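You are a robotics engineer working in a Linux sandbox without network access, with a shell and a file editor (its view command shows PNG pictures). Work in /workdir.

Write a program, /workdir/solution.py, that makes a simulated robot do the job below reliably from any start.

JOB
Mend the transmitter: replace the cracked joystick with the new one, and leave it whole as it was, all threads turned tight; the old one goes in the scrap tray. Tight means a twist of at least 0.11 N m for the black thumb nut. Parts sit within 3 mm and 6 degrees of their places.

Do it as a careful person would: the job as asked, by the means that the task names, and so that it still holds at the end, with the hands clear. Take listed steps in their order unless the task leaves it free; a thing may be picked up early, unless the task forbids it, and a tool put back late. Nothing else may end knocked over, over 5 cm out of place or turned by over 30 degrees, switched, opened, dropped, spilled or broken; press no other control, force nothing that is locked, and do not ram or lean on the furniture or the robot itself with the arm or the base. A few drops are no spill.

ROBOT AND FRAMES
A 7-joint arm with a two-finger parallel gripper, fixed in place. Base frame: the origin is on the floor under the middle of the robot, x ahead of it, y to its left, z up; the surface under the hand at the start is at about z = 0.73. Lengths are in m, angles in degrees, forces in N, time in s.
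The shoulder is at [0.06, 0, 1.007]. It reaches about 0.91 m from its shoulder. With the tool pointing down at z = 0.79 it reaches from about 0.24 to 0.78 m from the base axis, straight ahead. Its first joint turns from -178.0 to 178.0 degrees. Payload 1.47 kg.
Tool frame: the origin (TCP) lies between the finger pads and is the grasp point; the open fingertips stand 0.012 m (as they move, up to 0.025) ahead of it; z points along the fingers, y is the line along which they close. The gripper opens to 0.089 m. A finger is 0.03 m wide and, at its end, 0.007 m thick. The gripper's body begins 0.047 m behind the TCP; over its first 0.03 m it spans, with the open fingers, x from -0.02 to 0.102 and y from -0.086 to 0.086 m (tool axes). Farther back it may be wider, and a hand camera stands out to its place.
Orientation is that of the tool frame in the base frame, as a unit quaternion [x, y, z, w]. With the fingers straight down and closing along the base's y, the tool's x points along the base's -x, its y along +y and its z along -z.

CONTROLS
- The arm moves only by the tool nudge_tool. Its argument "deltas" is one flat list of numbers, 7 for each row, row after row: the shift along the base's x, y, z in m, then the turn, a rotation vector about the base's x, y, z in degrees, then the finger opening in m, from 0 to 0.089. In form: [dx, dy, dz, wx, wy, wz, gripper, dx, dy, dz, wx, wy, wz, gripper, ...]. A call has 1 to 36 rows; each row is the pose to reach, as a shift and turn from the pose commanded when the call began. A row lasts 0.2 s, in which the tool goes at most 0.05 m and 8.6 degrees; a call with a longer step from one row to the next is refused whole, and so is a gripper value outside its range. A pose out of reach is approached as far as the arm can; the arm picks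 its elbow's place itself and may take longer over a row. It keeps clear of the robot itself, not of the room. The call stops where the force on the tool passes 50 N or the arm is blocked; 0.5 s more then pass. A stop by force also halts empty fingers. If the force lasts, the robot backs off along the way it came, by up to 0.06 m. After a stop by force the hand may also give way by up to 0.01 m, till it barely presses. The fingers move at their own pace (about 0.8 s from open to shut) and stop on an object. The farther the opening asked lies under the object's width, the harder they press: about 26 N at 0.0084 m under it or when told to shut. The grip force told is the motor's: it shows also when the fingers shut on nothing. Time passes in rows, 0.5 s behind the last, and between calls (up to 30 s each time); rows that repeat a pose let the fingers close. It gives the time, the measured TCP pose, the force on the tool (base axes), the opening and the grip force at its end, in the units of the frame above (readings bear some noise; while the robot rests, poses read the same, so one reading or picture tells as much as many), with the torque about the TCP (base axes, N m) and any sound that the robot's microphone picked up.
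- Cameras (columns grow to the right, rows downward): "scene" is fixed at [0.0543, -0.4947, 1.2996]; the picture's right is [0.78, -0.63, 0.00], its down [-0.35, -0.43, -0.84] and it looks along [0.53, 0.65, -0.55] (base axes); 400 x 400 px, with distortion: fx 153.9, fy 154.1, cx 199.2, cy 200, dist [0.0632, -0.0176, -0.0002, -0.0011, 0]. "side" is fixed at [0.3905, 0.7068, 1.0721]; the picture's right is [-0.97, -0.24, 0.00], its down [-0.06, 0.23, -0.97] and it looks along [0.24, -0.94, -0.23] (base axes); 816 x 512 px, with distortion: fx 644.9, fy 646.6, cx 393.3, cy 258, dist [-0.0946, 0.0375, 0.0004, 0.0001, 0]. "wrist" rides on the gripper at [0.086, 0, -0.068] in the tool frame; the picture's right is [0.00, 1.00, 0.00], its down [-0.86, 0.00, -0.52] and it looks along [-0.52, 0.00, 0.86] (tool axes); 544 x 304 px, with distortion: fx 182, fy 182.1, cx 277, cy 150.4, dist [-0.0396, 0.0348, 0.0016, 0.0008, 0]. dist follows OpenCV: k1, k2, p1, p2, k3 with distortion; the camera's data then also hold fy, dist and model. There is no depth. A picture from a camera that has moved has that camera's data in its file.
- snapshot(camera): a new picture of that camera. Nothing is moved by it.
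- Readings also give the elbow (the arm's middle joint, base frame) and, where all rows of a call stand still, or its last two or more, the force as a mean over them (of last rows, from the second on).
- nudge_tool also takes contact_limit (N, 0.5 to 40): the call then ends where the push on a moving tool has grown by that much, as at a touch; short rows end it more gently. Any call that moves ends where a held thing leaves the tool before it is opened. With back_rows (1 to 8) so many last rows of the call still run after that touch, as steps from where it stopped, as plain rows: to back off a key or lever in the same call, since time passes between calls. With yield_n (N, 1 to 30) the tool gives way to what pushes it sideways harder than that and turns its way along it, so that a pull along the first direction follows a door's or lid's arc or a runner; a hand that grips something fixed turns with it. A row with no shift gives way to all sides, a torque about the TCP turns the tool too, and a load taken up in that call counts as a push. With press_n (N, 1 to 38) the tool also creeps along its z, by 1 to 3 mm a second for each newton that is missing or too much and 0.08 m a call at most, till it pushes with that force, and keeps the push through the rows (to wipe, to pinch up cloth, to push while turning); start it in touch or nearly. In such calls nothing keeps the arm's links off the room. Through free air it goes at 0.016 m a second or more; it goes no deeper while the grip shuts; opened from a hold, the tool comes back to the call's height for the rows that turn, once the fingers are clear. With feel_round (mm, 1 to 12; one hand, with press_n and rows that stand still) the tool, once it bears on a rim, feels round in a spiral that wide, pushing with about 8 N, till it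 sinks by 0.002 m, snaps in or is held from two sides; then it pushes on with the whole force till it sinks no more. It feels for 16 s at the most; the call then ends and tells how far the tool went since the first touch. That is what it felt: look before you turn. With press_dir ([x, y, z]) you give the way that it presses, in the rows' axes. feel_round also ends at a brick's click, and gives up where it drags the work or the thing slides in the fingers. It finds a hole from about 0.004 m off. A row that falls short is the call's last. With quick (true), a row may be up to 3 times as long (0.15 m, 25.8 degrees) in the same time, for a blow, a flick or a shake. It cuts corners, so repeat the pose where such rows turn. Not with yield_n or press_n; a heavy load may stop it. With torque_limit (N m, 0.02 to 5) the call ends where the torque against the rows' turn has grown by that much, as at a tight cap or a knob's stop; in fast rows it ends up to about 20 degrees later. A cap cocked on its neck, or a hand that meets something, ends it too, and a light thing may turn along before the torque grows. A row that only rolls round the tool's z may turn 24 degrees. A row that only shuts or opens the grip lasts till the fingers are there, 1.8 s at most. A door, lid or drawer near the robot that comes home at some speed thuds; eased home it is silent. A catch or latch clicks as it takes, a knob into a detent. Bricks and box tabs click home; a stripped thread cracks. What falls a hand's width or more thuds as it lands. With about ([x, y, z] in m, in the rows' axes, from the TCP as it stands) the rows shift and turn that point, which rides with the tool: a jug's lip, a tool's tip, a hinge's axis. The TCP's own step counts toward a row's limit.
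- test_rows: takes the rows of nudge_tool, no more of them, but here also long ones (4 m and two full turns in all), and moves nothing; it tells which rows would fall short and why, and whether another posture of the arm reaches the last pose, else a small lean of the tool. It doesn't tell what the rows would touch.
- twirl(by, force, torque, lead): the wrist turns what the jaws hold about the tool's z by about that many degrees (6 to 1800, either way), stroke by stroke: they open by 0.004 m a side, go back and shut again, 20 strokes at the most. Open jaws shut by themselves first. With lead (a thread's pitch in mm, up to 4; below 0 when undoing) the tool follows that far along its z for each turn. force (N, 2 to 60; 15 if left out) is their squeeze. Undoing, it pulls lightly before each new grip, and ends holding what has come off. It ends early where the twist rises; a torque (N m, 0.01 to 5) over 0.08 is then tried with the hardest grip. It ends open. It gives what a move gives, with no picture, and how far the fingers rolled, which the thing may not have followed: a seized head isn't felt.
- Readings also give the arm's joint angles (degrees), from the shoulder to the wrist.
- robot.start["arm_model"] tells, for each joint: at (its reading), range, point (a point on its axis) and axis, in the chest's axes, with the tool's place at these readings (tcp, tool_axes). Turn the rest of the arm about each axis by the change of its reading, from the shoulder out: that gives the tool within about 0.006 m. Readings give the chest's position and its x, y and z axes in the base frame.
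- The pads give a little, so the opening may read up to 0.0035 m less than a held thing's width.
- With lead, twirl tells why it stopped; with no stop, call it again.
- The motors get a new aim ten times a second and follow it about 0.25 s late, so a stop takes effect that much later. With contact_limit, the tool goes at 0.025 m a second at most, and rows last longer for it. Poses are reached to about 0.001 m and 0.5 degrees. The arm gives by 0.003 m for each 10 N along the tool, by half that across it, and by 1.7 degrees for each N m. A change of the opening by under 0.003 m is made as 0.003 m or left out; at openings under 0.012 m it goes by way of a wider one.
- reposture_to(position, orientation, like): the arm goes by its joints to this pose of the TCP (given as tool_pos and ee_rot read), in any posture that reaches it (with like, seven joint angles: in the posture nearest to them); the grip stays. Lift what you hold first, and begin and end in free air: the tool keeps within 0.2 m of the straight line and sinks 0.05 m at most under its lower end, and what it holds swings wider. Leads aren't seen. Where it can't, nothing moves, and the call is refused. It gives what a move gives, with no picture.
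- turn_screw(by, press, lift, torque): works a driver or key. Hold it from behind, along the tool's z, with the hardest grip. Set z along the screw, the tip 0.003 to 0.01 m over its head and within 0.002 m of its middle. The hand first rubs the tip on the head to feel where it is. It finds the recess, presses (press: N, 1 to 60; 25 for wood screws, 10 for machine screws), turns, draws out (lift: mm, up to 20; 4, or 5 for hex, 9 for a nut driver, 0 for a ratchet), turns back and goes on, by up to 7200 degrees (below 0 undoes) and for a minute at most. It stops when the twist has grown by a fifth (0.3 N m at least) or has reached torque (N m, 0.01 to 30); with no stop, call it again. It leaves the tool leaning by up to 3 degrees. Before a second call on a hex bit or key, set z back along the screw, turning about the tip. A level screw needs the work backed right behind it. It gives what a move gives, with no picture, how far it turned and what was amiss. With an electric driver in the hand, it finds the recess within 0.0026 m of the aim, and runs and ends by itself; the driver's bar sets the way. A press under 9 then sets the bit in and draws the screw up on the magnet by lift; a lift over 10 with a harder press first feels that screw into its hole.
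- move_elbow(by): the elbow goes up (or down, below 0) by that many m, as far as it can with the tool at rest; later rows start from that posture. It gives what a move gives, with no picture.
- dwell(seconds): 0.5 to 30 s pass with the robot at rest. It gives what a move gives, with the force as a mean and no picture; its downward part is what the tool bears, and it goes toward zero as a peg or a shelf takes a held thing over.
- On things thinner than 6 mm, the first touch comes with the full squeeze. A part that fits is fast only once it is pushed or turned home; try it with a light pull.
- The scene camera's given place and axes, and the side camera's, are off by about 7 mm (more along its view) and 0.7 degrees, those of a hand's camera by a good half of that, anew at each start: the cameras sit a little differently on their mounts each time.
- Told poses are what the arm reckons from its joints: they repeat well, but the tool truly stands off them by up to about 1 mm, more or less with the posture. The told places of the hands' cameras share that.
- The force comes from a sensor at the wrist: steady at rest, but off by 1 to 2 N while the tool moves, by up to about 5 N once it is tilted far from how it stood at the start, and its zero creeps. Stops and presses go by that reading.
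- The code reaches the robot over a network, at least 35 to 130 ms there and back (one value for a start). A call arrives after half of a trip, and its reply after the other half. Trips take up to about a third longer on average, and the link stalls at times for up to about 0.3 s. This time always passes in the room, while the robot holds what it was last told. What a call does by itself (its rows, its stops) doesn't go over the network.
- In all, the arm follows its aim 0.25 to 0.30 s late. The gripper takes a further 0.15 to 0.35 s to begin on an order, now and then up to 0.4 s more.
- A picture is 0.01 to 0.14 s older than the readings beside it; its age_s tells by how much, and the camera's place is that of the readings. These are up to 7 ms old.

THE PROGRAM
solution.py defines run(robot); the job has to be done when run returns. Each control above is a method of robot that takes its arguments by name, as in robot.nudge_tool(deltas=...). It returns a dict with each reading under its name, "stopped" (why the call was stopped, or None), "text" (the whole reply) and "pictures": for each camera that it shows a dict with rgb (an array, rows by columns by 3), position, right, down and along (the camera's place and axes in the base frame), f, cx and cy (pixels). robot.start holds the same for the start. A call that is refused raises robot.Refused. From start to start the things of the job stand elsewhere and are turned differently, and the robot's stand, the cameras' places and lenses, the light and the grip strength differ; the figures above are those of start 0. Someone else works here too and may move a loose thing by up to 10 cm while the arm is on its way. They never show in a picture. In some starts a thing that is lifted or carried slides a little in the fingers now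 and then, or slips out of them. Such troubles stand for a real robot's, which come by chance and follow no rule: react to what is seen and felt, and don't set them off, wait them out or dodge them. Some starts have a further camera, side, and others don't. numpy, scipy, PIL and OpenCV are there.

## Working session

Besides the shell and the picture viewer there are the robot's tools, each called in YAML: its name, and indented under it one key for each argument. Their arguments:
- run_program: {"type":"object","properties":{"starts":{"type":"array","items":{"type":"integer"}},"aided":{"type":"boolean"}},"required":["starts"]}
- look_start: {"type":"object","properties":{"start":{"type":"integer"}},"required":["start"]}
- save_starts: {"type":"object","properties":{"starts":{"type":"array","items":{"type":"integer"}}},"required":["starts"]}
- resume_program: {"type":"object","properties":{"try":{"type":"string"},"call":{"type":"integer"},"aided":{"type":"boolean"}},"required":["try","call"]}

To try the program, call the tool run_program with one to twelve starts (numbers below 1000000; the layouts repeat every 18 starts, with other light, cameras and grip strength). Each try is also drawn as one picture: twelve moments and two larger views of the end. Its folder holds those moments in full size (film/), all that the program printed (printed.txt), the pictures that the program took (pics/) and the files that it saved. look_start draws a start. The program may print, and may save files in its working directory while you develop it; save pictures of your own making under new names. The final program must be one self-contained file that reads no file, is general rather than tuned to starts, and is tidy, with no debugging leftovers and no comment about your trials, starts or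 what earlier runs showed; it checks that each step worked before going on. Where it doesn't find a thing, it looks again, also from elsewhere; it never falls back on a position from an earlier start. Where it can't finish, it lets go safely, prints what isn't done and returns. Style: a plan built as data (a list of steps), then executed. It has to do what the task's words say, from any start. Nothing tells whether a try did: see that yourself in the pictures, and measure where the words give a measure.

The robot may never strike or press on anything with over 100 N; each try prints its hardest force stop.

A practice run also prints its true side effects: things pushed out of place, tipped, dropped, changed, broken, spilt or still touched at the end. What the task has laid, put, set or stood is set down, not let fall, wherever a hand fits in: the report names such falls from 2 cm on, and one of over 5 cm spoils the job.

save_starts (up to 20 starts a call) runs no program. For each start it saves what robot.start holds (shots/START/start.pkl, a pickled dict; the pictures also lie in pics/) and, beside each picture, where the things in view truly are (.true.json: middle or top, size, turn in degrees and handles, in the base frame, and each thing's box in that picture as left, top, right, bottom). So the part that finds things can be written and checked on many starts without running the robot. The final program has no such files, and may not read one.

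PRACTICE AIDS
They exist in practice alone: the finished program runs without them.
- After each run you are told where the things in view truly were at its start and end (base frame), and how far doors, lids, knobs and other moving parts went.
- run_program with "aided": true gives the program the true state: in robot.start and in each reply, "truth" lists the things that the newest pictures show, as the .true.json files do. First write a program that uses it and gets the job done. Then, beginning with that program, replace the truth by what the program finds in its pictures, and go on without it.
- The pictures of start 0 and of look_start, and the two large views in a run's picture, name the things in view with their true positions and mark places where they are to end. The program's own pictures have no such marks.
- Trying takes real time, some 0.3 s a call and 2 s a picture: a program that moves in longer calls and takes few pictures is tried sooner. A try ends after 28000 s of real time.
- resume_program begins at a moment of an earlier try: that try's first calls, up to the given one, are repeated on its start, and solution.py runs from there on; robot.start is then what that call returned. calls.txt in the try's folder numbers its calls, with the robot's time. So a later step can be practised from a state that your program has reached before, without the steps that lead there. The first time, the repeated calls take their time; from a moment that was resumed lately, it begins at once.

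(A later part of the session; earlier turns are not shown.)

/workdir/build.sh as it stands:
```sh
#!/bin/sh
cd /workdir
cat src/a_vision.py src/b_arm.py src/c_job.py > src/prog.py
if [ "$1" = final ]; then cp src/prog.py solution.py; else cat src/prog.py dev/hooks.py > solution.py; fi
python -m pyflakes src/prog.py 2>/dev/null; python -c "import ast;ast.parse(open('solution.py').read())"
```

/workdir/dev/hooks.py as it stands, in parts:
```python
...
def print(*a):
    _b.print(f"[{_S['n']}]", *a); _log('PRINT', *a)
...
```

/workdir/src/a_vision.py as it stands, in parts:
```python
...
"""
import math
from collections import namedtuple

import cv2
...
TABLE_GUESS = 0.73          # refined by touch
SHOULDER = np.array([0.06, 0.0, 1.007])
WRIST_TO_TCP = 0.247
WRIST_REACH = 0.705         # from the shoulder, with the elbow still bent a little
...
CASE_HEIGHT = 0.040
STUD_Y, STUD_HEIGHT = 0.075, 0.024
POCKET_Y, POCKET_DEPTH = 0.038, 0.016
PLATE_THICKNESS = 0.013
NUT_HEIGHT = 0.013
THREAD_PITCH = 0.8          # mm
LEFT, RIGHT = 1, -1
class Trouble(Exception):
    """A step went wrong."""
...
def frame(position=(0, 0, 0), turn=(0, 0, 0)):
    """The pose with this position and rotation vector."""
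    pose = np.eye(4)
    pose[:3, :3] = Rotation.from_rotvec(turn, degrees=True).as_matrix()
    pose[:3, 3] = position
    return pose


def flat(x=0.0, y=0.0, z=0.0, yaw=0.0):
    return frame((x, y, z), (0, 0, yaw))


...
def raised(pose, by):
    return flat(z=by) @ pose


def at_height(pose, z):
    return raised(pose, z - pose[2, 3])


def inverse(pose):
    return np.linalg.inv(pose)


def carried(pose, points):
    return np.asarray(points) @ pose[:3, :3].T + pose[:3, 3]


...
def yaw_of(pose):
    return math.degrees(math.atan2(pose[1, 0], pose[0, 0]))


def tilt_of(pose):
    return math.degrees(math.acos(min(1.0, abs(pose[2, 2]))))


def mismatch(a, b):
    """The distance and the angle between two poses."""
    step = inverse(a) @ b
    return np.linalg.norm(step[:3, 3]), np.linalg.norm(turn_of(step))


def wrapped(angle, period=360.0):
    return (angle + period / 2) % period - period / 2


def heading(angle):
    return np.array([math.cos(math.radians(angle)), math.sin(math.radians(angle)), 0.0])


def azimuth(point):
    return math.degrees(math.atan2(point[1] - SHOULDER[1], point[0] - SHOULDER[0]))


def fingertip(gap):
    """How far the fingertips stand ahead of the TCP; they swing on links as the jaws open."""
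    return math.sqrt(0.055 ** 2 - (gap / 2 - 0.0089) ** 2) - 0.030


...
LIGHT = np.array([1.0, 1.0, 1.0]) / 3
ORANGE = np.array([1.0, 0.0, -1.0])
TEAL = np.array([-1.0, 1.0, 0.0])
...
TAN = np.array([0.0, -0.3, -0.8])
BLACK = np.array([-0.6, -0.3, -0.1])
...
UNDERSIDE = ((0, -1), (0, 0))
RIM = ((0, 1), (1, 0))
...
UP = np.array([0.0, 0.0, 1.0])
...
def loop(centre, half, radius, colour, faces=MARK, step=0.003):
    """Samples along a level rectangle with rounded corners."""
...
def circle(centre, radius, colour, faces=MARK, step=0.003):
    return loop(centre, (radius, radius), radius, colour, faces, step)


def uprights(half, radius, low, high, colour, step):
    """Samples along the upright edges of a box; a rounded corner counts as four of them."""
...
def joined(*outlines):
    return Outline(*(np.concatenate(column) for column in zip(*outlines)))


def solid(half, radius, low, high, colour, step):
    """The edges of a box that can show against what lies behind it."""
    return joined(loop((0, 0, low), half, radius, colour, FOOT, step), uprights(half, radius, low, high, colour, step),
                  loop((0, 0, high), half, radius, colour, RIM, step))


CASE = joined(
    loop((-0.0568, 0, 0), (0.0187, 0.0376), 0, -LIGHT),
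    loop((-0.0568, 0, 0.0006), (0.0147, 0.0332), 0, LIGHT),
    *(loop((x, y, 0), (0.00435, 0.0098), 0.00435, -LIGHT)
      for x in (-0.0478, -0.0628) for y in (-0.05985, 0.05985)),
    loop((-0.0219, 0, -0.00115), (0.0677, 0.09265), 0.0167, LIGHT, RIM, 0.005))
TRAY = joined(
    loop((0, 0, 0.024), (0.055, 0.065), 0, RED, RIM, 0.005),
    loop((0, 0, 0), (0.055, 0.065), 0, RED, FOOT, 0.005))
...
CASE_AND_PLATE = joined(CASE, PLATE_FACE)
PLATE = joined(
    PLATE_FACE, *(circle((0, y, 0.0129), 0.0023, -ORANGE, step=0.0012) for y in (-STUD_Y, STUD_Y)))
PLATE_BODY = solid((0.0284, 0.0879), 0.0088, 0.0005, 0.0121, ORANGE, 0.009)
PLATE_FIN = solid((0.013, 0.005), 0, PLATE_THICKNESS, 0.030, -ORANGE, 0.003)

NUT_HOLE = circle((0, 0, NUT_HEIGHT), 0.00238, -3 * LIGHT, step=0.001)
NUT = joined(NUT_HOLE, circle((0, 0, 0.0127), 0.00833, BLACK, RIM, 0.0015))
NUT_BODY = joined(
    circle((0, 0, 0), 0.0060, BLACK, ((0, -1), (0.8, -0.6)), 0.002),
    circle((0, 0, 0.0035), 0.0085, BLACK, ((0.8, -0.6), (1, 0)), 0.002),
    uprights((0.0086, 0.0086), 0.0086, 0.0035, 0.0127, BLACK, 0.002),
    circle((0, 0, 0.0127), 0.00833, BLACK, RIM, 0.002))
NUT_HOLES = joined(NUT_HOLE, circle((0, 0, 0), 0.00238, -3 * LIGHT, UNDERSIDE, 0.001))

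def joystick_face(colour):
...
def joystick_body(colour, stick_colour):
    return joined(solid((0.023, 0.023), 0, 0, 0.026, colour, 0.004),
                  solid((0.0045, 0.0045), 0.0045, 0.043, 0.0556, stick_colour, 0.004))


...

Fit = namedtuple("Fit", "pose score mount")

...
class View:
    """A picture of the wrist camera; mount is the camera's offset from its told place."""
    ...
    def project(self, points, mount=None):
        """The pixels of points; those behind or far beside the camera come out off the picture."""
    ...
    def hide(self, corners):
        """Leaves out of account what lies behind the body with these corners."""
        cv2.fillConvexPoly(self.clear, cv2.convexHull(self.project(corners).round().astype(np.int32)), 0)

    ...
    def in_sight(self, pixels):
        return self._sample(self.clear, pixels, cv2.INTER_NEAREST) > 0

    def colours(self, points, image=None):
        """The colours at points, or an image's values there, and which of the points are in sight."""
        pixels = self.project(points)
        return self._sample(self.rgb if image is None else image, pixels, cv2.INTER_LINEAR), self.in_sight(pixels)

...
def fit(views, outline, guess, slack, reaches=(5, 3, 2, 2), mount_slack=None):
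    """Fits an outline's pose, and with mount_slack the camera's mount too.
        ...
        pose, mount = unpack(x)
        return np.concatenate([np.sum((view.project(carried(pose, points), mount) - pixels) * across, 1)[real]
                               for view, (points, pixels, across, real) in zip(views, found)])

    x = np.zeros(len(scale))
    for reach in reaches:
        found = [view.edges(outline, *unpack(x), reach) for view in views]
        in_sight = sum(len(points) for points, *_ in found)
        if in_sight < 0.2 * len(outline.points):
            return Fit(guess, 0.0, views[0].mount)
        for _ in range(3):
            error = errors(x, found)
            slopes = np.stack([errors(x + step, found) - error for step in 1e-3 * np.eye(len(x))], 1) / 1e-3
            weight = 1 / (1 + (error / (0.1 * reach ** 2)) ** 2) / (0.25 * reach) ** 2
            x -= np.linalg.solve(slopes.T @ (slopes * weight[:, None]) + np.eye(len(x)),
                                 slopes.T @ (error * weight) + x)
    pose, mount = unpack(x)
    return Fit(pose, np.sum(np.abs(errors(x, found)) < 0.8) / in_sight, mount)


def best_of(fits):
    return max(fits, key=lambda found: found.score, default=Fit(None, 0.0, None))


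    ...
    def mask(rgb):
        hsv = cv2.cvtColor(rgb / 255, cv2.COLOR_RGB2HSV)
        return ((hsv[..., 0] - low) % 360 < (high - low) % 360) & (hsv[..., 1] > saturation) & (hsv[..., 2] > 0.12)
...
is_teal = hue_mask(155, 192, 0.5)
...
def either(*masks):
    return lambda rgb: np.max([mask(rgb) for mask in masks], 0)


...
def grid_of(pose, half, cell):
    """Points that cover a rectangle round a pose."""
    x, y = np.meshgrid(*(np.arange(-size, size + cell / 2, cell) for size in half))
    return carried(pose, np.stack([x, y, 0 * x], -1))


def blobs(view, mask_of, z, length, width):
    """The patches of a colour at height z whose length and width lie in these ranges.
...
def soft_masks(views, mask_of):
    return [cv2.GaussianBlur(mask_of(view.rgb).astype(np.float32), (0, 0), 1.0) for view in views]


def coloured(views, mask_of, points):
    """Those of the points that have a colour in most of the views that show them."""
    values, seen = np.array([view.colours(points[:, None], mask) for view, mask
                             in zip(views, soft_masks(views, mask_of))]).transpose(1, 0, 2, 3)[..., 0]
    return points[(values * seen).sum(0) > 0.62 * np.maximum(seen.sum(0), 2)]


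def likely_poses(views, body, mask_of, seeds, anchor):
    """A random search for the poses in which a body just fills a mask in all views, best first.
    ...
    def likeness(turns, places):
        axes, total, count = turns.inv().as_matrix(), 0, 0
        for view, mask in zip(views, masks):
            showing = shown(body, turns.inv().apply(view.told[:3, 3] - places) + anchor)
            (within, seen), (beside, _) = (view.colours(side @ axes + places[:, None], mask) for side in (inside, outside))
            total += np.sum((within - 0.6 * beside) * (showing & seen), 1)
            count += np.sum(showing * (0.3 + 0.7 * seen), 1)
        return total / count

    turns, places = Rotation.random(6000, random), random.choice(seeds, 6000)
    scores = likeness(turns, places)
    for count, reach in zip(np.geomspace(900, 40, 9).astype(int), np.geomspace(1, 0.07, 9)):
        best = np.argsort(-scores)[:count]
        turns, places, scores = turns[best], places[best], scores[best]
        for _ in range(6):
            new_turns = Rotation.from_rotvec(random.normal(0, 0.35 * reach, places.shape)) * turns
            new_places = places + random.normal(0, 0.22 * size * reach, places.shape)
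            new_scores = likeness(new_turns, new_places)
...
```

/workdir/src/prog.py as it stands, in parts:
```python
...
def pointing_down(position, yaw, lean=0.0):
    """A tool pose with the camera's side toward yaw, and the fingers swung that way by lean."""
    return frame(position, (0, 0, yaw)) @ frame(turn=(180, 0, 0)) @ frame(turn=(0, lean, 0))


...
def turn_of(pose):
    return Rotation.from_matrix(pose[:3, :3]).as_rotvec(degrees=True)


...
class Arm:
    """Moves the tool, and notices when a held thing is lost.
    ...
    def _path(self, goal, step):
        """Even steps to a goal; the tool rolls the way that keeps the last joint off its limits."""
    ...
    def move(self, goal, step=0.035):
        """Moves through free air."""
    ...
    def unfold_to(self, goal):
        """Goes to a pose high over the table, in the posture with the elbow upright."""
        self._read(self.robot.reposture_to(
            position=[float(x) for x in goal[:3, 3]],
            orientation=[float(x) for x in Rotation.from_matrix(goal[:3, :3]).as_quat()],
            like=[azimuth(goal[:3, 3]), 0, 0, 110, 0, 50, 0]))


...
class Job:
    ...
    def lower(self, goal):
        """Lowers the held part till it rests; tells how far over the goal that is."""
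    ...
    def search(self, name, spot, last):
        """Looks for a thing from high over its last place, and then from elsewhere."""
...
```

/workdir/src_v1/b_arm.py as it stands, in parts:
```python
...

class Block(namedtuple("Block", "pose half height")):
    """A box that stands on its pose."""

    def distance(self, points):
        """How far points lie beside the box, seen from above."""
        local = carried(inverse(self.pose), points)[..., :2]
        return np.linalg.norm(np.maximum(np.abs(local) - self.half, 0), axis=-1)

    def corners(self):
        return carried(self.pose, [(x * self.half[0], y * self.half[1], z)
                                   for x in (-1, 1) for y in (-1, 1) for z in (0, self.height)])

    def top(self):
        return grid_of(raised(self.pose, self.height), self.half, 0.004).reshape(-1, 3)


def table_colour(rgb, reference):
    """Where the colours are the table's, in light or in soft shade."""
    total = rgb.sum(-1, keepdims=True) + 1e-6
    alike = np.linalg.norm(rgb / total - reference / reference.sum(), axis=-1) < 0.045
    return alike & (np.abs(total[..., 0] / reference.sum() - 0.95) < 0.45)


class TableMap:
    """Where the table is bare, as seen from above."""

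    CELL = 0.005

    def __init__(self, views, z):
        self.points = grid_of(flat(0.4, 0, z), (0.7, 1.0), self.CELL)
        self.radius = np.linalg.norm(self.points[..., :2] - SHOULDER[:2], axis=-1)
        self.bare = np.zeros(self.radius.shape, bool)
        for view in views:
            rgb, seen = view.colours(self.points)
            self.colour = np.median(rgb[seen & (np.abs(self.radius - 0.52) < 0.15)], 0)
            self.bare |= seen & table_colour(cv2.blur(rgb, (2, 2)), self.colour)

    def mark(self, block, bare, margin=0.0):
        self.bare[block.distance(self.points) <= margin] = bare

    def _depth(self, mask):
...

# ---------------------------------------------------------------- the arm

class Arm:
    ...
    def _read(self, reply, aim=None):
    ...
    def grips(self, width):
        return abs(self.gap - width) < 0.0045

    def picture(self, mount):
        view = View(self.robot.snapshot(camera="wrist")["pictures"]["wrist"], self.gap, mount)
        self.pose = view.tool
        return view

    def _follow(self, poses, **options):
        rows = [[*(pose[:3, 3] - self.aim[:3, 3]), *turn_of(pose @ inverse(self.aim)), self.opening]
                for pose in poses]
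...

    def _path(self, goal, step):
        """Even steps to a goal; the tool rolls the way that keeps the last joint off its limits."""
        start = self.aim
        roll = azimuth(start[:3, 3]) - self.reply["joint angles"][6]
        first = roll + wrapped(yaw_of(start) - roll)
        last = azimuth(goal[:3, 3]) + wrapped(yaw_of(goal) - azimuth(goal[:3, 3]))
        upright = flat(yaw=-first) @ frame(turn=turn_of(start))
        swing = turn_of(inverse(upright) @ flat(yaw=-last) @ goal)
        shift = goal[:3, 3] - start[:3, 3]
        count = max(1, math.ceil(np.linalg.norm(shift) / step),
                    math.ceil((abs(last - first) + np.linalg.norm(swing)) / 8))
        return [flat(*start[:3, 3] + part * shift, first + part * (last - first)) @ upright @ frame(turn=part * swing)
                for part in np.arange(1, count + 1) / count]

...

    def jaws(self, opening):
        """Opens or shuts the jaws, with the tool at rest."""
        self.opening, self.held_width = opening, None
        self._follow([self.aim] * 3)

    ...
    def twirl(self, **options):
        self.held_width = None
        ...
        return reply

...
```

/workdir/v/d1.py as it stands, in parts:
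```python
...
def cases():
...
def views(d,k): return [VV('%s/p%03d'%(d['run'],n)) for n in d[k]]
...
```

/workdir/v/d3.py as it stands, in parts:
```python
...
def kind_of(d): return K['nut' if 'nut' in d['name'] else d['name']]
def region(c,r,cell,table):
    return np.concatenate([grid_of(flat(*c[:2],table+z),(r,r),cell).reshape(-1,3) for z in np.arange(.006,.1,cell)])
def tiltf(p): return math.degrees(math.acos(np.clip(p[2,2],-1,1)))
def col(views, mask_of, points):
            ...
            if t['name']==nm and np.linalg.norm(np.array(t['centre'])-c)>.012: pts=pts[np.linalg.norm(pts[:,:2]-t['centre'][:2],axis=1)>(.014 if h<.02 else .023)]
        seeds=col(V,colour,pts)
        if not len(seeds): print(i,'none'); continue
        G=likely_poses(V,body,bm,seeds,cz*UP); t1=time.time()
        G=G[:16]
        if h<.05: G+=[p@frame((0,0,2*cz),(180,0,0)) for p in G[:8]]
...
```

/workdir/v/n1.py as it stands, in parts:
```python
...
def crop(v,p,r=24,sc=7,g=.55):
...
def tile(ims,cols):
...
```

View /workdir/a.png

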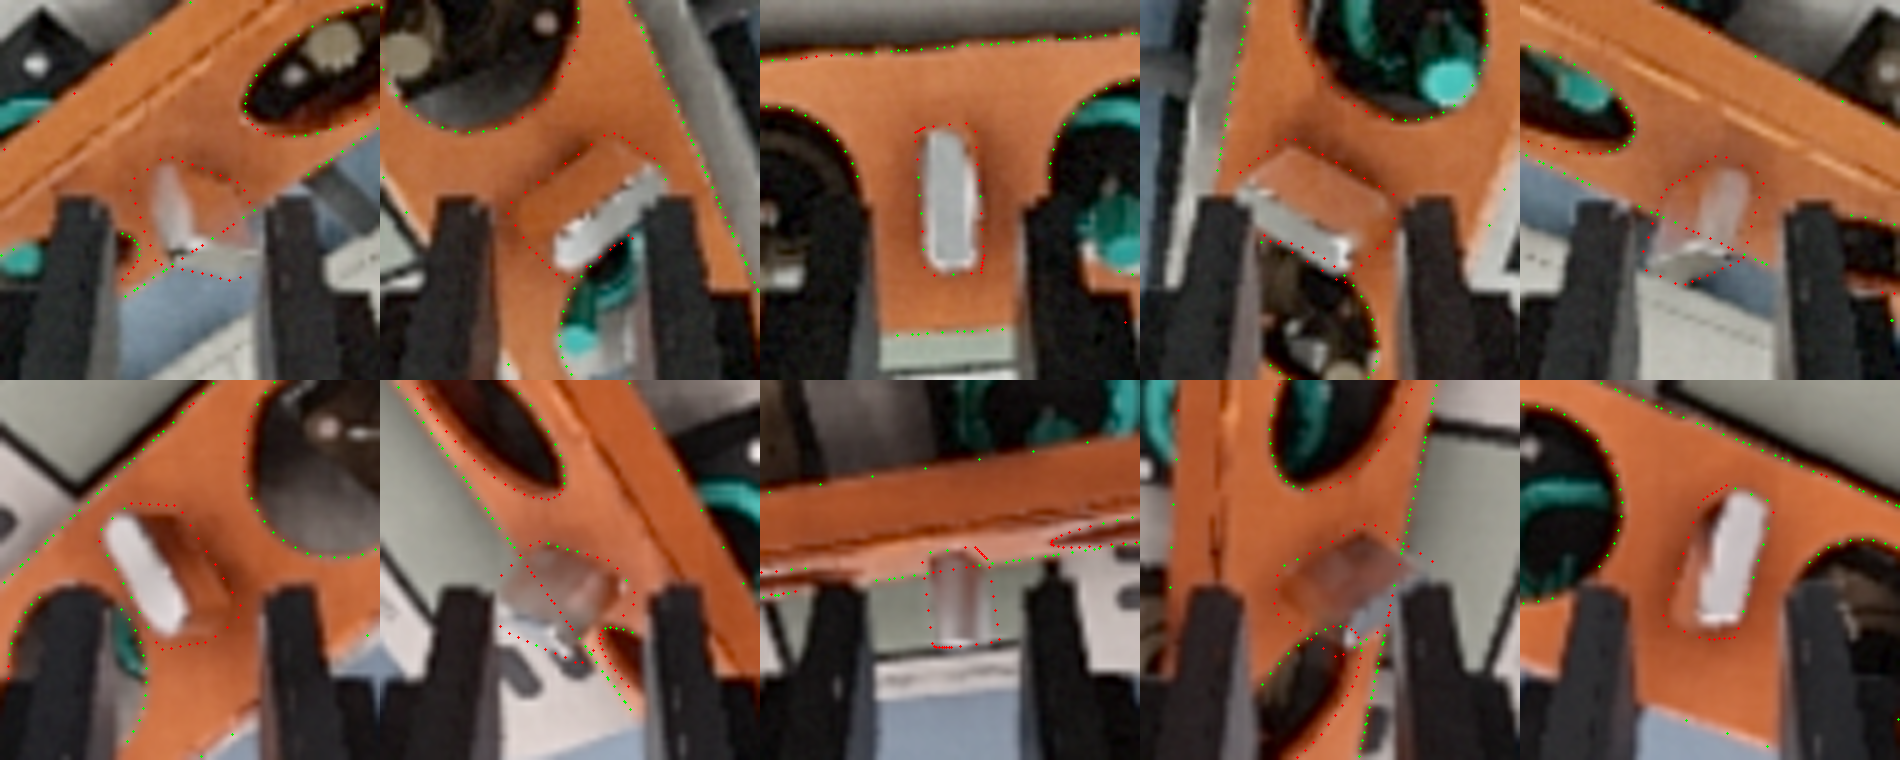

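```bash
cd /workdir && python - <<'EOF'
s=open('src/a_vision.py').read()
s=s.replace("PLATE_FIN = solid((0.013, 0.005), 0, PLATE_THICKNESS, 0.030, -ORANGE, 0.003)","PLATE_FIN = loop((0, 0, 0.0305), (0.0122, 0.004), 0.003, -ORANGE, step=0.001)")
a=s.index("    turns, places = Rotation.random(6000"); 
s=s[:a]+'''    turns, places = Rotation.random(8000, random), random.choice(seeds, 8000)
    scores = likeness(turns, places)
    for count, reach in zip(np.geomspace(1000, 24, 10).astype(int), np.geomspace(1, 0.15, 10)):
        best = np.argsort(-scores)[:count]
        turns, places, scores = turns[best], places[best], scores[best]
        for _ in range(12):
            steps = reach * random.normal(size=(count, 6)) * random.random((count, 6)) ** 2
            new_turns = turns * Rotation.from_rotvec(0.8 * steps[:, :3])
            new_places = places + turns.apply(0.6 * size * steps[:, 3:])
            new_scores = likeness(new_turns, new_places)
            better = (new_scores > scores)[:, None]
            turns = Rotation.from_quat(np.where(better, new_turns.as_quat(), turns.as_quat()))
            places, scores = np.where(better, new_places, places), np.maximum(new_scores, scores)
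    return [frame(places[i], turns[i].as_rotvec(degrees=True)) @ frame(-anchor) for i in np.argsort(-scores)]
'''
open('src/a_vision.py','w').write(s)
s=open('v/d3.py').read()
s=s.replace("        seeds=col(V,colour,pts)\n","""        case=V[0].d['case']; loc=carried(inverse(case),pts); tb=V[0].d['table']
        sup=np.where((abs(loc[:,0]+.022)<.068)&(abs(loc[:,1])<.093),tb+.04,tb)
        if d['parts']['plate'][1]: sup=np.where((abs(loc[:,0])<.0285)&(abs(loc[:,1])<.088),tb+.053,sup)
        up=pts[:,2]-sup; pts=pts[(up>.003)&(up<(.016 if h<.02 else .07))]
        seeds=col(V,colour,pts)
""").replace("G=G[:16]","").replace("G[:8]]","G]").replace("np.arange(.006,.1,cell)","np.arange(.006,.11,cell)")
open('v/d3.py','w').write(s)
EOF
./build.sh; cd v; for w in close high; do OMP_NUM_THREADS=1 python d3.py $w nut,joy,plate > /tmp/$w.txt 2>&1 & done; wait; cat > cmp.sh <<'EOF'
paste -d'|' /tmp/close.txt /tmp/high.txt | python3 -c "
import sys,re
for l in sys.stdin:
    o=[]
    for h in l.strip().split('|'):
        m=re.search(r'fit (\S+) alt (\S+) err \[(.*)\] tilt (\d+)/(\d+) (\S+)',h)
        if not m: o.append('NONE'); continue
        e=sum(float(x)**2 for x in m[3].split())**.5
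        o.append('%s/%s e%.0f %s/%s%s'%(m[1],m[2],e,m[4],m[5],' BAD' if e>3 or abs(int(m[4])-int(m[5]))>10 else ''))
    print(' '.join(l.split()[:3])[:12],' | '.join(o))
"
EOF
sh cmp.sh; tail -1 /tmp/close.txt
```

```text
0 old joyst 0.60/0.30 e1 1/0 | 0.67/0.27 e1 0/0
1 new joyst 0.69/0.23 e1 0/0 | 0.78/0.36 e1 0/0
2 left nut 0.77/0.64 e1 179/180 | 0.85/0.79 e1 175/180
3 right nut 0.60/0.58 e2 30/90 BAD | 0.77/0.69 e1 89/90
4 old joyst 0.64/0.34 e1 1/0 | 0.68/0.40 e1 0/0
5 old joyst 0.66/0.33 e1 33/33 | 0.33/0.32 e29 131/33 BAD
6 new joyst 0.13/0.10 e14 103/120 BAD | 0.45/0.28 e3 119/120
7 plate seed 0.83/0.72 e1 1/0 | 0.89/0.86 e18 180/0 BAD
8 left nut 0.79/0.61 e1 90/90 | 0.42/0.42 e202 35/90 BAD
9 right nut 0.84/0.66 e1 2/0 | 0.91/0.79 e1 10/0
10 new joyst 0.64/0.00 e1 90/90 | 0.68/0.00 e1 89/90
11 plate see 0.95/0.71 e19 140/42 BAD | 0.73/0.48 e25 126/42 BAD
12 left nut 0.96/0.74 e1 2/0 | 0.97/0.81 e1 1/0
13 right nut 0.57/0.50 e1 81/90 | 0.76/0.75 e2 153/90 BAD
14 new joyst 0.75/0.34 e1 0/0 | 0.79/0.21 e1 0/0
15 left nut 0.67/0.57 e1 89/90 | 0.72/0.64 e1 92/90
16 plate see 0.92/0.62 e18 134/48 BAD | 0.93/0.63 e18 134/48 BAD
17 left nut 0.83/0.63 e1 0/0 | 0.88/0.72 e1 3/0
18 right nut 0.90/0.68 e1 0/0 | 0.80/0.70 e1 2/0
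19 new joyst 0.55/0.15 e1 89/90 | 0.58/0.00 e1 89/90
20 old joyst 0.61/0.31 e1 1/0 | 0.61/0.36 e0 0/0
21 new joyst 0.47/0.00 e1 89/90 | 0.47/0.00 e1 88/90
22 left nut 0.96/0.75 e1 1/0 | 0.92/0.86 e0 4/0
23 plate see 0.92/0.78 e18 150/31 BAD | 0.96/0.75 e18 150/31 BAD
24 left nut 0.88/0.67 e0 0/0 | 0.42/0.42 e244 23/0 BAD
25 left nut 0.81/0.55 e1 89/90 | 0.87/0.69 e1 91/90
26 right nut 0.68/0.44 e1 47/47 | 0.86/0.79 e0 44/47
27 new joyst 0.73/0.16 e1 0/0 | 0.87/0.54 e1 1/0
28 plate see 0.94/0.71 e19 134/48 BAD | 0.91/0.78 e18 134/48 BAD
29 left nut 0.55/0.46 e1 2/0 | 0.46/0.45 e107 55/0 BAD
30 left nut 0.81/0.78 e1 2/0 | 0.91/0.68 e1 1/0
31 right nut 0.76/0.55 e1 178/179 | 0.74/0.63 e1 177/179
32 new joyst 0.73/0.19 e1 1/1 | 0.78/0.39 e1 2/1
32 new joyst seeds 360 fit 0.73 alt 0.19 err [ 0.8 -0.2 -0.3] tilt 1/1 5s
```

```bash
cd /workdir/v && python - <<'EOF'
from d3 import *
C=cases(); ims=[]
for i in (8,24,29,6,5):
    d=C[i]; body,marks,colour,bm,cz,h=kind_of(d); V=views(d,'high'); c=np.array(d['truth']['centre'])
    print(i,[bool(v.in_sight(v.project(c[None,None]))) for v in V],len(col(V,colour,c+np.mgrid[-2:3,-2:3,-1:2].reshape(3,-1).T*.004)))
    ims+=[crop(v,c,25,4,.7) for v in V]+[crop(v,c,50,2,.7) for v in views(d,'close')]
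cv2.imwrite('../a.png',tile(ims,8))
EOF
```

```text
8 [False, False, False] 0
24 [False, False, True] 0
29 [True, True, True] 75
6 [True, True, True] 0
5 [True, True, True] 9
```

View /workdir/a.png

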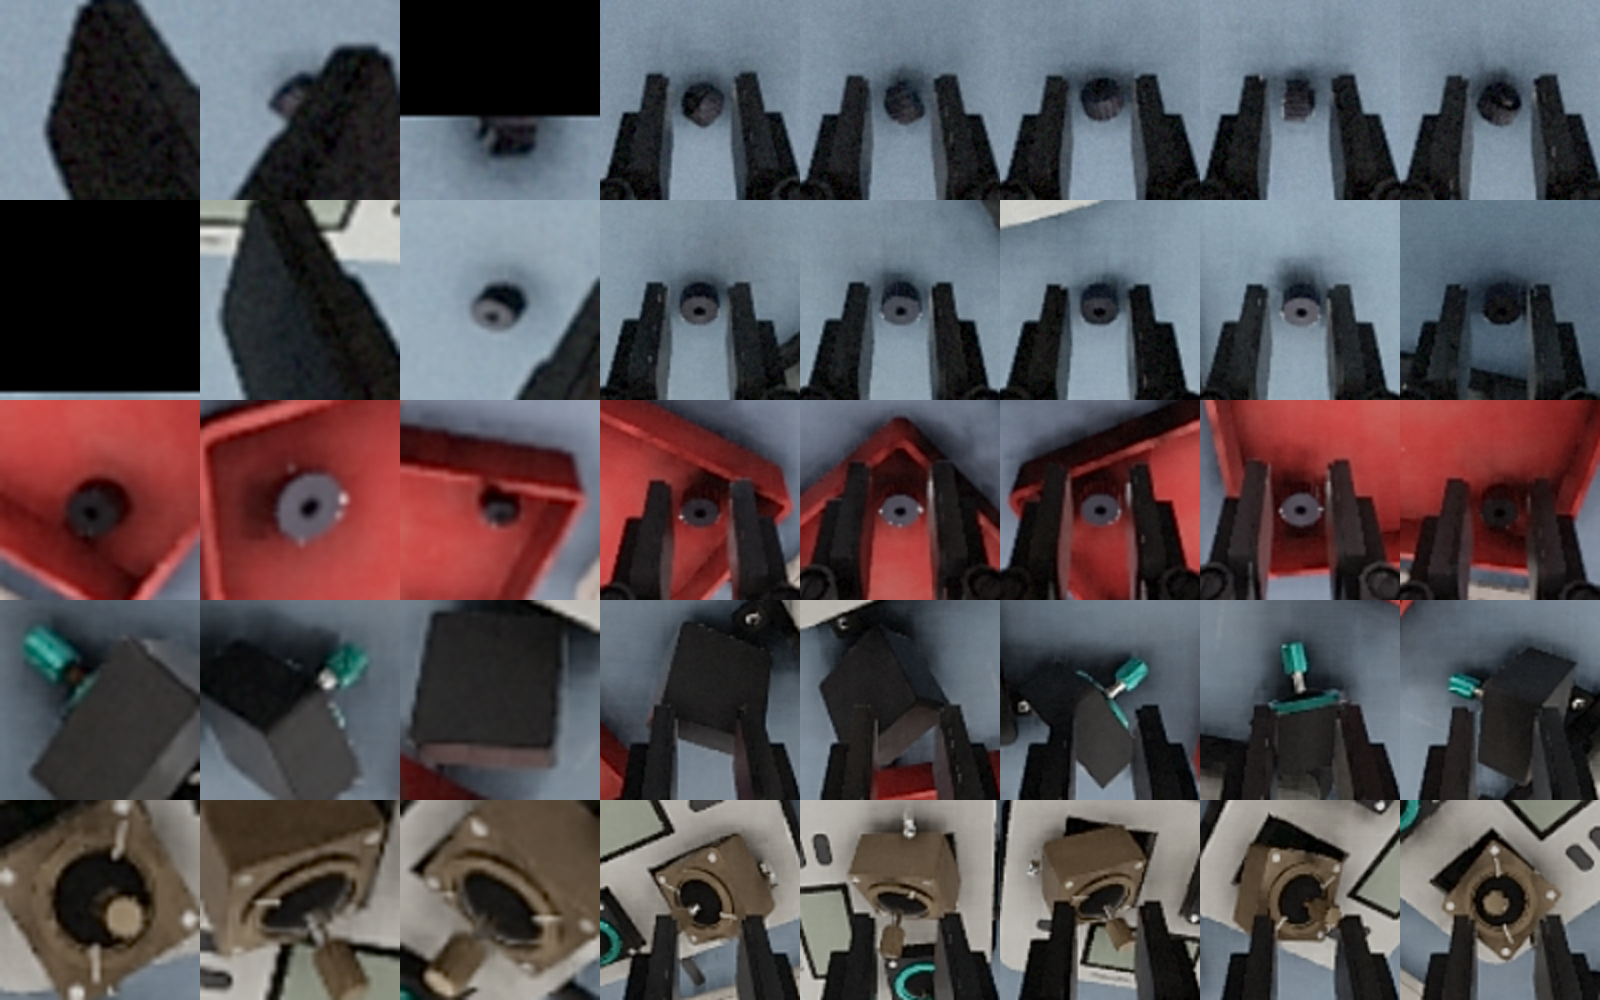

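```bash
cd /workdir && cat > dev/x2.py <<'EOF'

def run(robot):
    arm = Arm(robot)
    arm.unfold_to(pointing_down((0.6, 0, 1.0), 0, 20))
    arm.move(pointing_down((0.6, 0, 0.87), 0, 0))
    def test(goal):
        path = arm._path(goal, 0.05)
        rows = [[*(p[:3, 3] - arm.aim[:3, 3]), *turn_of(p @ inverse(arm.aim)), 0.02] for p in path]
        return robot.test_rows(deltas=[float(x) for r in rows for x in r])
    r = test(pointing_down((0.6, 0, 0.76), 0, 30)); print({k: v for k, v in r.items()})
    r = test(pointing_down((0.45, 0, 0.76), 0, 85)); print({k: v for k, v in r.items()})
    r = test(pointing_down((0.7, 0, 0.76), 0, -45)); print({k: v for k, v in r.items()})
    ok = lambda r: '.' if 'short' not in r['text'].split('\n')[0] or 'no row' in r['text'].lower() else 'X'
    for x in (0.42, 0.5, 0.58, 0.66, 0.74):
        print(x, ' '.join('%d%s' % (l, test(pointing_down((x, 0, 0.755), 0, l))['text'][:0] + ok(test(pointing_down((x, 0, 0.755), 0, l)))) for l in (-50, -35, -20, 55, 65, 75, 85)))
EOF
cat src/prog.py dev/x2.py > solution.py
```

```text
(no output)
```

run_program:
  starts: [0]
  aided: true

```text
start 0: the program ran to its end; ended at 8 s after 75 calls; force stops 0; side effects: none; picture: runs/020_start0/film.png
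truly, at the start (base frame, m): new joystick middle [0.68, 0.195, 0.758], turned 114.0 degrees; joystick middle [0.622, -0.048, 0.782], turned -90.0 degrees; orange face plate middle [0.622, -0.01, 0.785], turned -90.0 degrees; black thumb nut middle [0.622, 0.065, 0.789], turned -90.0 degrees; black thumb nut middle [0.622, -0.085, 0.789], turned -90.0 degrees; cracked joystick middle [0.622, 0.028, 0.782], turned -90.0 degrees; scrap tray inside top [0.585, -0.265, 0.733], turned -95.0 degrees; scrap tray middle [0.585, -0.265, 0.742], turned -95.0 degrees; grey transmitter middle [0.616, -0.01, 0.765], turned -90.0 degrees
truly, at the end (base frame, m): new joystick middle [0.68, 0.195, 0.758], turned 114.0 degrees; joystick middle [0.622, -0.048, 0.782], turned -90.0 degrees; orange face plate middle [0.622, -0.01, 0.785], turned -90.0 degrees; black thumb nut middle [0.622, 0.065, 0.789], turned -90.0 degrees; black thumb nut middle [0.622, -0.085, 0.789], turned -90.0 degrees; cracked joystick middle [0.622, 0.028, 0.782], turned -90.0 degrees; scrap tray inside top [0.585, -0.265, 0.733], turned -95.0 degrees; grey transmitter middle [0.616, -0.01, 0.765], turned -90.0 degrees; transmitter leaflet middle [0.851, -0.013, 0.863], turned -90.0 degrees; scrap tray middle [0.585, -0.265, 0.742], turned -95.0 degrees
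e': 'scrap tray inside', 'top': [0.585, -0.265, 0.733], 'size': [0.122, 0.102], 'yaw': -95.0}, {'name': 'grey transmitter', 'centre': [0.616, -0.01, 0.765], 'size': [0.186, 0.168, 0.058], 'yaw': -90.0, 'tilt': 0, 'foot_top_z': [0.736, 0.794]}, {'name': 'transmitter leaflet', 'centre': [0.851, -0.013, 0.863], 'size': [0.42, 0.193, 0.265], 'yaw': -90.0, 'tilt': 0, 'foot_top_z': [0.73, 0.995]}, {'name': 'scrap tray', 'centre': [0.585, -0.265, 0.742], 'size': [0.13, 0.11, 0.024], 'yaw': -95.0, 'tilt': 0, 'foot_top_z': [0.73, 0.754]}], 'pictures': {}}
{'stopped': None, 'text': 'would fall short: row 4, 5, 6 (row 4: the arm is stretched; short by 0.009 m and 3.0 degrees; no clear posture reaches the last pose from here)', 'would fall short': 'row 4, 5, 6 (row 4: the arm is stretched; short by 0.009 m and 3.0 degrees; no clear posture reaches the last pose from here)', 'truth': [{'name': 'new joystick', 'centre': [0.68, 0.195, 0.758], 'size': [0.046, 0.046, 0.056], 'yaw': 114.0, 'tilt': 0, 'foot_top_z': [0.73, 0.786]}, {'name': 'joystick', 'centre': [0.622, -0.048, 0.782], 'size': [0.046, 0.046, 0.056], 'yaw': -90.0, 'tilt': 0, 'foot_top_z': [0.754, 0.81]}, {'name': 'orange face plate', 'centre': [0.622, -0.01, 0.785], 'size': [0.176, 0.057, 0.031], 'yaw': -90.0, 'tilt': 0, 'foot_top_z': [0.77, 0.801]}, {'name': 'black thumb nut', 'centre': [0.622, 0.065, 0.789], 'size': [0.018, 0.018, 0.013], 'yaw': -90.0, 'tilt': 0, 'foot_top_z': [0.783, 0.796]}, {'name': 'black thumb nut', 'centre': [0.622, -0.085, 0.789], 'size': [0.018, 0.018, 0.013], 'yaw': -90.0, 'tilt': 0, 'foot_top_z': [0.783, 0.796]}, {'name': 'cracked joystick', 'centre': [0.622, 0.028, 0.782], 'size': [0.046, 0.046, 0.056], 'yaw': -90.0, 'tilt': 0, 'foot_top_z': [0.754, 0.81]}, {'name': 'scrap tray inside', 'top': [0.585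, -0.265, 0.733], 'size': [0.122, 0.102], 'yaw': -95.0}, {'name': 'grey transmitter', 'centre': [0.616, -0.01, 0.765], 'size': [0.186, 0.168, 0.058], 'yaw': -90.0, 'tilt': 0, 'foot_top_z': [0.736, 0.794]}, {'name': 'transmitter leaflet', 'centre': [0.851, -0.013, 0.863], 'size': [0.42, 0.193, 0.265], 'yaw': -90.0, 'tilt': 0, 'foot_top_z': [0.73, 0.995]}, {'name': 'scrap tray', 'centre': [0.585, -0.265, 0.742], 'size': [0.13, 0.11, 0.024], 'yaw': -95.0, 'tilt': 0, 'foot_top_z': [0.73, 0.754]}], 'pictures': {}}
0.42 -50. -35. -20. 55. 65X 75. 85X
0.5 -50. -35. -20. 55. 65. 75. 85.
0.58 -50X -35. -20. 55. 65. 75. 85.
0.66 -50X -35X -20. 55. 65. 75. 85.
0.74 -50X -35X -20X 55. 65. 75. 85.
```

```bash
cd /workdir && python - <<'EOF'
s=open('src/a_vision.py').read()
# plate: holes on both faces
s=s.replace('''PLATE_FIN = loop((0, 0, 0.0305), (0.0122, 0.004), 0.003, -ORANGE, step=0.001)''','''PLATE_MARKS = joined(
    PLATE, loop((0, 0, 0.0305), (0.0122, 0.004), 0.003, -ORANGE, step=0.001),
    *(circle((0, y, 0), 0.0192, -ORANGE, UNDERSIDE) for y in (-POCKET_Y, POCKET_Y)))''')
s=s.replace('NUT_HOLES','NUT_MARKS')
s=s.replace('Fit = namedtuple("Fit", "pose score mount")','Fit = namedtuple("Fit", "pose score mount samples")')
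s=s.replace('''        if in_sight < 0.2 * len(outline.points):
            return Fit(guess, 0.0, views[0].mount)''','''        if in_sight < min(0.2 * len(outline.points), 40):
            return Fit(guess, 0.0, views[0].mount, 0)''')
s=s.replace('/ in_sight, mount)','/ in_sight, mount, in_sight)').replace('default=Fit(None, 0.0, None))','default=Fit(None, 0.0, None, 0))')
s=s.replace('''    """Those of the points that have a colour in most of the views that show them."""
    values, seen = np.array([view.colours(points[:, None], mask) for view, mask
                             in zip(views, soft_masks(views, mask_of))]).transpose(1, 0, 2, 3)[..., 0]
    return points[(values * seen).sum(0) > 0.62 * np.maximum(seen.sum(0), 2)]''','''    """Those points of a grid that have a colour in most of the views that show them."""
    values, seen = np.array([view.colours(points, mask) for view, mask
                             in zip(views, soft_masks(views, mask_of))]).swapaxes(0, 1)
    return points[(values * seen).sum(0) > 0.55 * np.maximum(seen.sum(0), 2)]''')
s=s.replace('''def tilt_of(pose):
    return math.degrees(math.acos(min(1.0, abs(pose[2, 2]))))''','''def tilt_of(pose):
    """The angle between a pose's z and straight up."""
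    return math.degrees(math.acos(np.clip(pose[2, 2], -1, 1)))


def levelled(pose):
    return flat(*pose[:3, 3], yaw_of(pose))''')
s=s.replace('''import math
from collections import namedtuple
''','''import itertools
import math
from collections import namedtuple
''')
open('src/a_vision.py','w').write(s)

s=open('src/b_arm.py').read()
a=s.index('class Block'); b=s.index('# ---------------------------------------------------------------- the arm')
s=s[:a]+'''class Block(namedtuple("Block", "pose half height")):
    """A box that stands on its pose."""

    def _beyond(self, points):
        local = carried(inverse(self.pose), points) - self.height / 2 * UP
        return np.maximum(np.abs(local) - (*self.half, self.height / 2), 0)

    def distance(self, points):
        return np.linalg.norm(self._beyond(points), axis=-1)

    def beside(self, points):
        """How far points lie beside the box, seen along its height."""
        return np.linalg.norm(self._beyond(points)[..., :2], axis=-1)

    def points(self, step=1.0):
        return carried(self.pose, lattice((*-np.array(self.half), 0), (*self.half, self.height), step))


def lattice(low, high, step):
    """Points that fill the box between two corners, at most a step apart."""
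    axes = (np.linspace(a, b, math.ceil(abs(b - a) / step) + 1) for a, b in zip(low, high))
    return np.stack(np.meshgrid(*axes), -1).reshape(-1, 3)


def table_colour(rgb, reference):
    """Where the colours are the table's, in light or in soft shade."""
    total = rgb.sum(-1, keepdims=True) + 1e-6
    alike = np.linalg.norm(rgb / total - reference / reference.sum(), axis=-1) < 0.045
    return alike & (np.abs(total[..., 0] / reference.sum() - 0.95) < 0.45)


class TableMap:
    """Where the table is free of unknown things; each of these is taken to rise steeply from its rim."""

    CELL = 0.005

    def __init__(self, views, z, known=()):
        self.points = grid_of(flat(0.4, 0, z), (0.7, 1.0), self.CELL)
        self.radius = np.linalg.norm(self.points[..., :2] - SHOULDER[:2], axis=-1)
        free = np.zeros(self.radius.shape, bool)
        for view in views:
            rgb, seen = view.colours(self.points)
            colour = np.median(rgb[seen & (np.abs(self.radius - 0.52) < 0.15)], 0)
            free |= seen & table_colour(cv2.blur(rgb, (2, 2)), colour)
        for block in known:
            free |= block.beside(self.points) < 0.025
        self.free = cv2.morphologyEx(free.astype(np.uint8), cv2.MORPH_CLOSE, np.ones((3, 3), np.uint8)) > 0
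        self.room = self._depth(self.free)
        self.relief = z + np.clip(1.5 * (self._depth(~self.free) - self.room + 0.01), 0, 0.3)

    def _depth(self, mask):
        return cv2.distanceTransform(mask.astype(np.uint8), cv2.DIST_L2, 5) * self.CELL

    def cells(self, points):
        cells = np.round((points[..., 1::-1] - self.points[0, 0, 1::-1]) / self.CELL).astype(int)
        return tuple(np.moveaxis(np.clip(cells, 0, np.subtract(self.free.shape, 1)), -1, 0))

    def clearance(self, points, blocks):
        """The least distance from points to the table, to unknown things and to blocks."""
        least = np.min(points[:, 2] - self.relief[self.cells(points)])
        low = points[points[:, 2] < self.points[0, 0, 2] + 0.14]
        return min([least] + [block.distance(low).min(initial=1.0) for block in blocks])


# ---------------------------------------------------------------- the hand

def hand_points(gap):
    """Points that fill the fingers, their links, the gripper's body and the wrist, in the tool's frame."""
    finger = np.vstack([lattice((-0.015, gap / 2, -0.01), (0.015, gap / 2 + 0.008, fingertip(gap)), 0.006),
                        lattice((-0.017, gap / 2 + 0.008, -0.04), (0.017, gap / 2 + 0.024, -0.008), 0.009)])
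    return np.vstack([finger, finger * (1, -1, 1),
                      lattice((-0.024, -0.088, -0.044), (0.106, 0.088, -0.044), 0.01),
                      lattice((-0.024, -0.088, -0.077), (0.106, 0.088, -0.06), 0.02),
                      lattice((-0.042, -0.042, -0.29), (0.042, 0.042, -0.09), 0.03)])


def stretch(tool):
    """The distance from the shoulder to the wrist."""
    return np.linalg.norm(carried(tool, (0, 0, -WRIST_TO_TCP)) - SHOULDER)


def drawn_in(tool, reach):
    """A tool pose moved toward the shoulder, at its height, till the wrist is within a reach."""
    wrist = carried(tool, (0, 0, -WRIST_TO_TCP)) - SHOULDER
    share = min(0.0, math.sqrt(reach ** 2 - wrist[2] ** 2) / np.linalg.norm(wrist[:2]) - 1)
    return flat(*share * wrist[:2]) @ tool


def lean_to_reach(position, yaw):
    """The least lean with which the tool gets to a position, or None."""
    return next((lean for lean in range(0, 52, 2) if stretch(pointing_down(position, yaw, lean)) <= WRIST_REACH), None)


'''+s[b:]
a=s.index('    def _path'); b=s.index('    def jaws')
s=s[:a]+'''    def path(self, start, goal, step):
        """Steps to a goal; the tool stays in reach, and rolls the way that keeps the last joint off its limits."""
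        roll = azimuth(start[:3, 3]) - self.reply["joint angles"][6]
        first = roll + wrapped(yaw_of(start) - roll)
        last = azimuth(goal[:3, 3]) + wrapped(yaw_of(goal) - azimuth(goal[:3, 3]))
        upright = flat(yaw=-first) @ frame(turn=turn_of(start))
        swing = turn_of(inverse(upright) @ flat(yaw=-last) @ goal)
        shift = goal[:3, 3] - start[:3, 3]
        reach = max(WRIST_REACH, stretch(start), stretch(goal))
        least = max(1, np.linalg.norm(shift) / step, (abs(last - first) + np.linalg.norm(swing)) / 8)
        for count in itertools.count(math.ceil(least)):
            poses = [drawn_in(flat(*start[:3, 3] + part * shift, first + part * (last - first))
                              @ upright @ frame(turn=part * swing), reach) for part in np.linspace(0, 1, count + 1)]
            if all(mismatch(a, b)[0] < 0.045 for a, b in zip(poses, poses[1:])):
                return poses[1:]

    def move(self, goal, step=0.035):
        """Moves through free air."""
        path = self.path(self.aim, goal, step) + [goal]
        for start in range(0, len(path), 20):
            rows = path[start:start + 20]
            stopped = self._follow(rows)["stopped"]
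            if stopped or mismatch(self.pose, rows[-1])[0] > 0.006:
                raise Trouble(f"the arm stopped: {stopped or 'it fell short'}")

    def feel_to(self, goal, step=0.004, force=4.0):
        """Moves slowly and stops at a touch; tells whether there was one."""
        path = self.path(self.aim, goal, step)
        for start in range(0, len(path), self.ROWS_A_CALL):
            if self._follow(path[start:start + self.ROWS_A_CALL], contact_limit=force)["stopped"]:
                return True
        return False

    def feel_round(self):
        """Lets a held part that bears on a rim find its way in."""
        self._read(self.robot.nudge_tool(deltas=([0.0] * 6 + [self.opening]) * 3, press_n=5.0, feel_round=3.0))

'''+s[b:]
open('src/b_arm.py','w').write(s)
EOF
cat > src/c_job.py <<'EOF'


# ---------------------------------------------------------------- the parts

# How a kind of part looks.
Look = namedtuple("Look", [
    "outline",              # the edges that show from above when it stands upright
    "body", "marks",        # its silhouette, and the edges on its faces, any way up
    "colour", "colour_z",   # the mask for its patch of colour, and that patch's height in it
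    "length", "breadth",    # the ranges for that patch's size, seen from above
    "filled",               # the mask that its silhouette fills
    "sure"])                # the least score that is believed when it lies any way up

# How a kind of part is handled.
Kind = namedtuple("Kind", [
    "look",
    "boxes",                # the boxes round it, bottom first: half sizes, underside and top
    "symmetry",             # the least turn about z that leaves it the same
    "width", "opening",     # its width in the jaws; the opening to come down round it in its seat
    "grip", "depth",        # the height of the point that is gripped; how far the fingertips pass it
    "room", "hover",        # free table round it when put aside; the lift that clears its seat
    "play"])                # the shifts and turns in the jaws that a picture can tell apart

NUT_KIND = Kind(
    Look(NUT, NUT_BODY, NUT_MARKS, stands_out, 0.008, (0.013, 0.036), (0.010, 0.028), is_dark, 0.5),
    boxes=[((0.009, 0.009), 0, NUT_HEIGHT)], symmetry=30, width=0.0172, opening=0.0255,
    grip=0.0065, depth=0.004, room=0.045, hover=0.017, play=(0.004, 0.0005, 1e-5, 0.01, 0.01, 0.01))
PLATE_KIND = Kind(
    Look(PLATE, PLATE_BODY, PLATE_MARKS, is_orange, 0.009, (0.14, 0.22), (0.04, 0.085), is_orange, 0.65),
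    boxes=[((0.0285, 0.088), 0, PLATE_THICKNESS), ((0.013, 0.0045), PLATE_THICKNESS, 0.031)],
    symmetry=180, width=0.0087, opening=0.021,
    grip=0.023, depth=0.0073, room=0.05, hover=0.029, play=(0.004, 0.0005, 0.004, 1, 8, 2))
NEW_KIND = Kind(
    Look(joystick_face(TEAL), joystick_body(BLACK, TEAL), joystick_face(TEAL),
         is_teal, 0.029, (0.025, 0.085), (0.02, 0.055), either(is_dark, is_teal), 0.4),
    boxes=[((0.023, 0.023), 0, 0.028), ((0.005, 0.005), 0.028, 0.056)], symmetry=90, width=0.046, opening=0.058,
    grip=0.020, depth=0.0022, room=0.07, hover=0.022, play=(0.004, 0.0005, 0.004, 1, 8, 2))
OLD_KIND = NEW_KIND._replace(look=Look(
    joystick_face(2 * LIGHT), joystick_body(TAN, TAN), joystick_face(2 * LIGHT),
    is_tan, 0.024, (0.035, 0.095), (0.035, 0.075), either(is_dark, is_tan), 0.42))

# A way to hold a part: the tool's pose in the part's frame, the lean of the tool that has the
# part upright, and how much less welcome this is than the plain hold from above.
Hold = namedtuple("Hold", "tool pitch cost")
MOST_LEAN = 70
SPINS = [frame(turn=turn) for group in "OI" for turn in Rotation.create_group(group).as_rotvec(degrees=True)]


def blocks_of(kind, pose):
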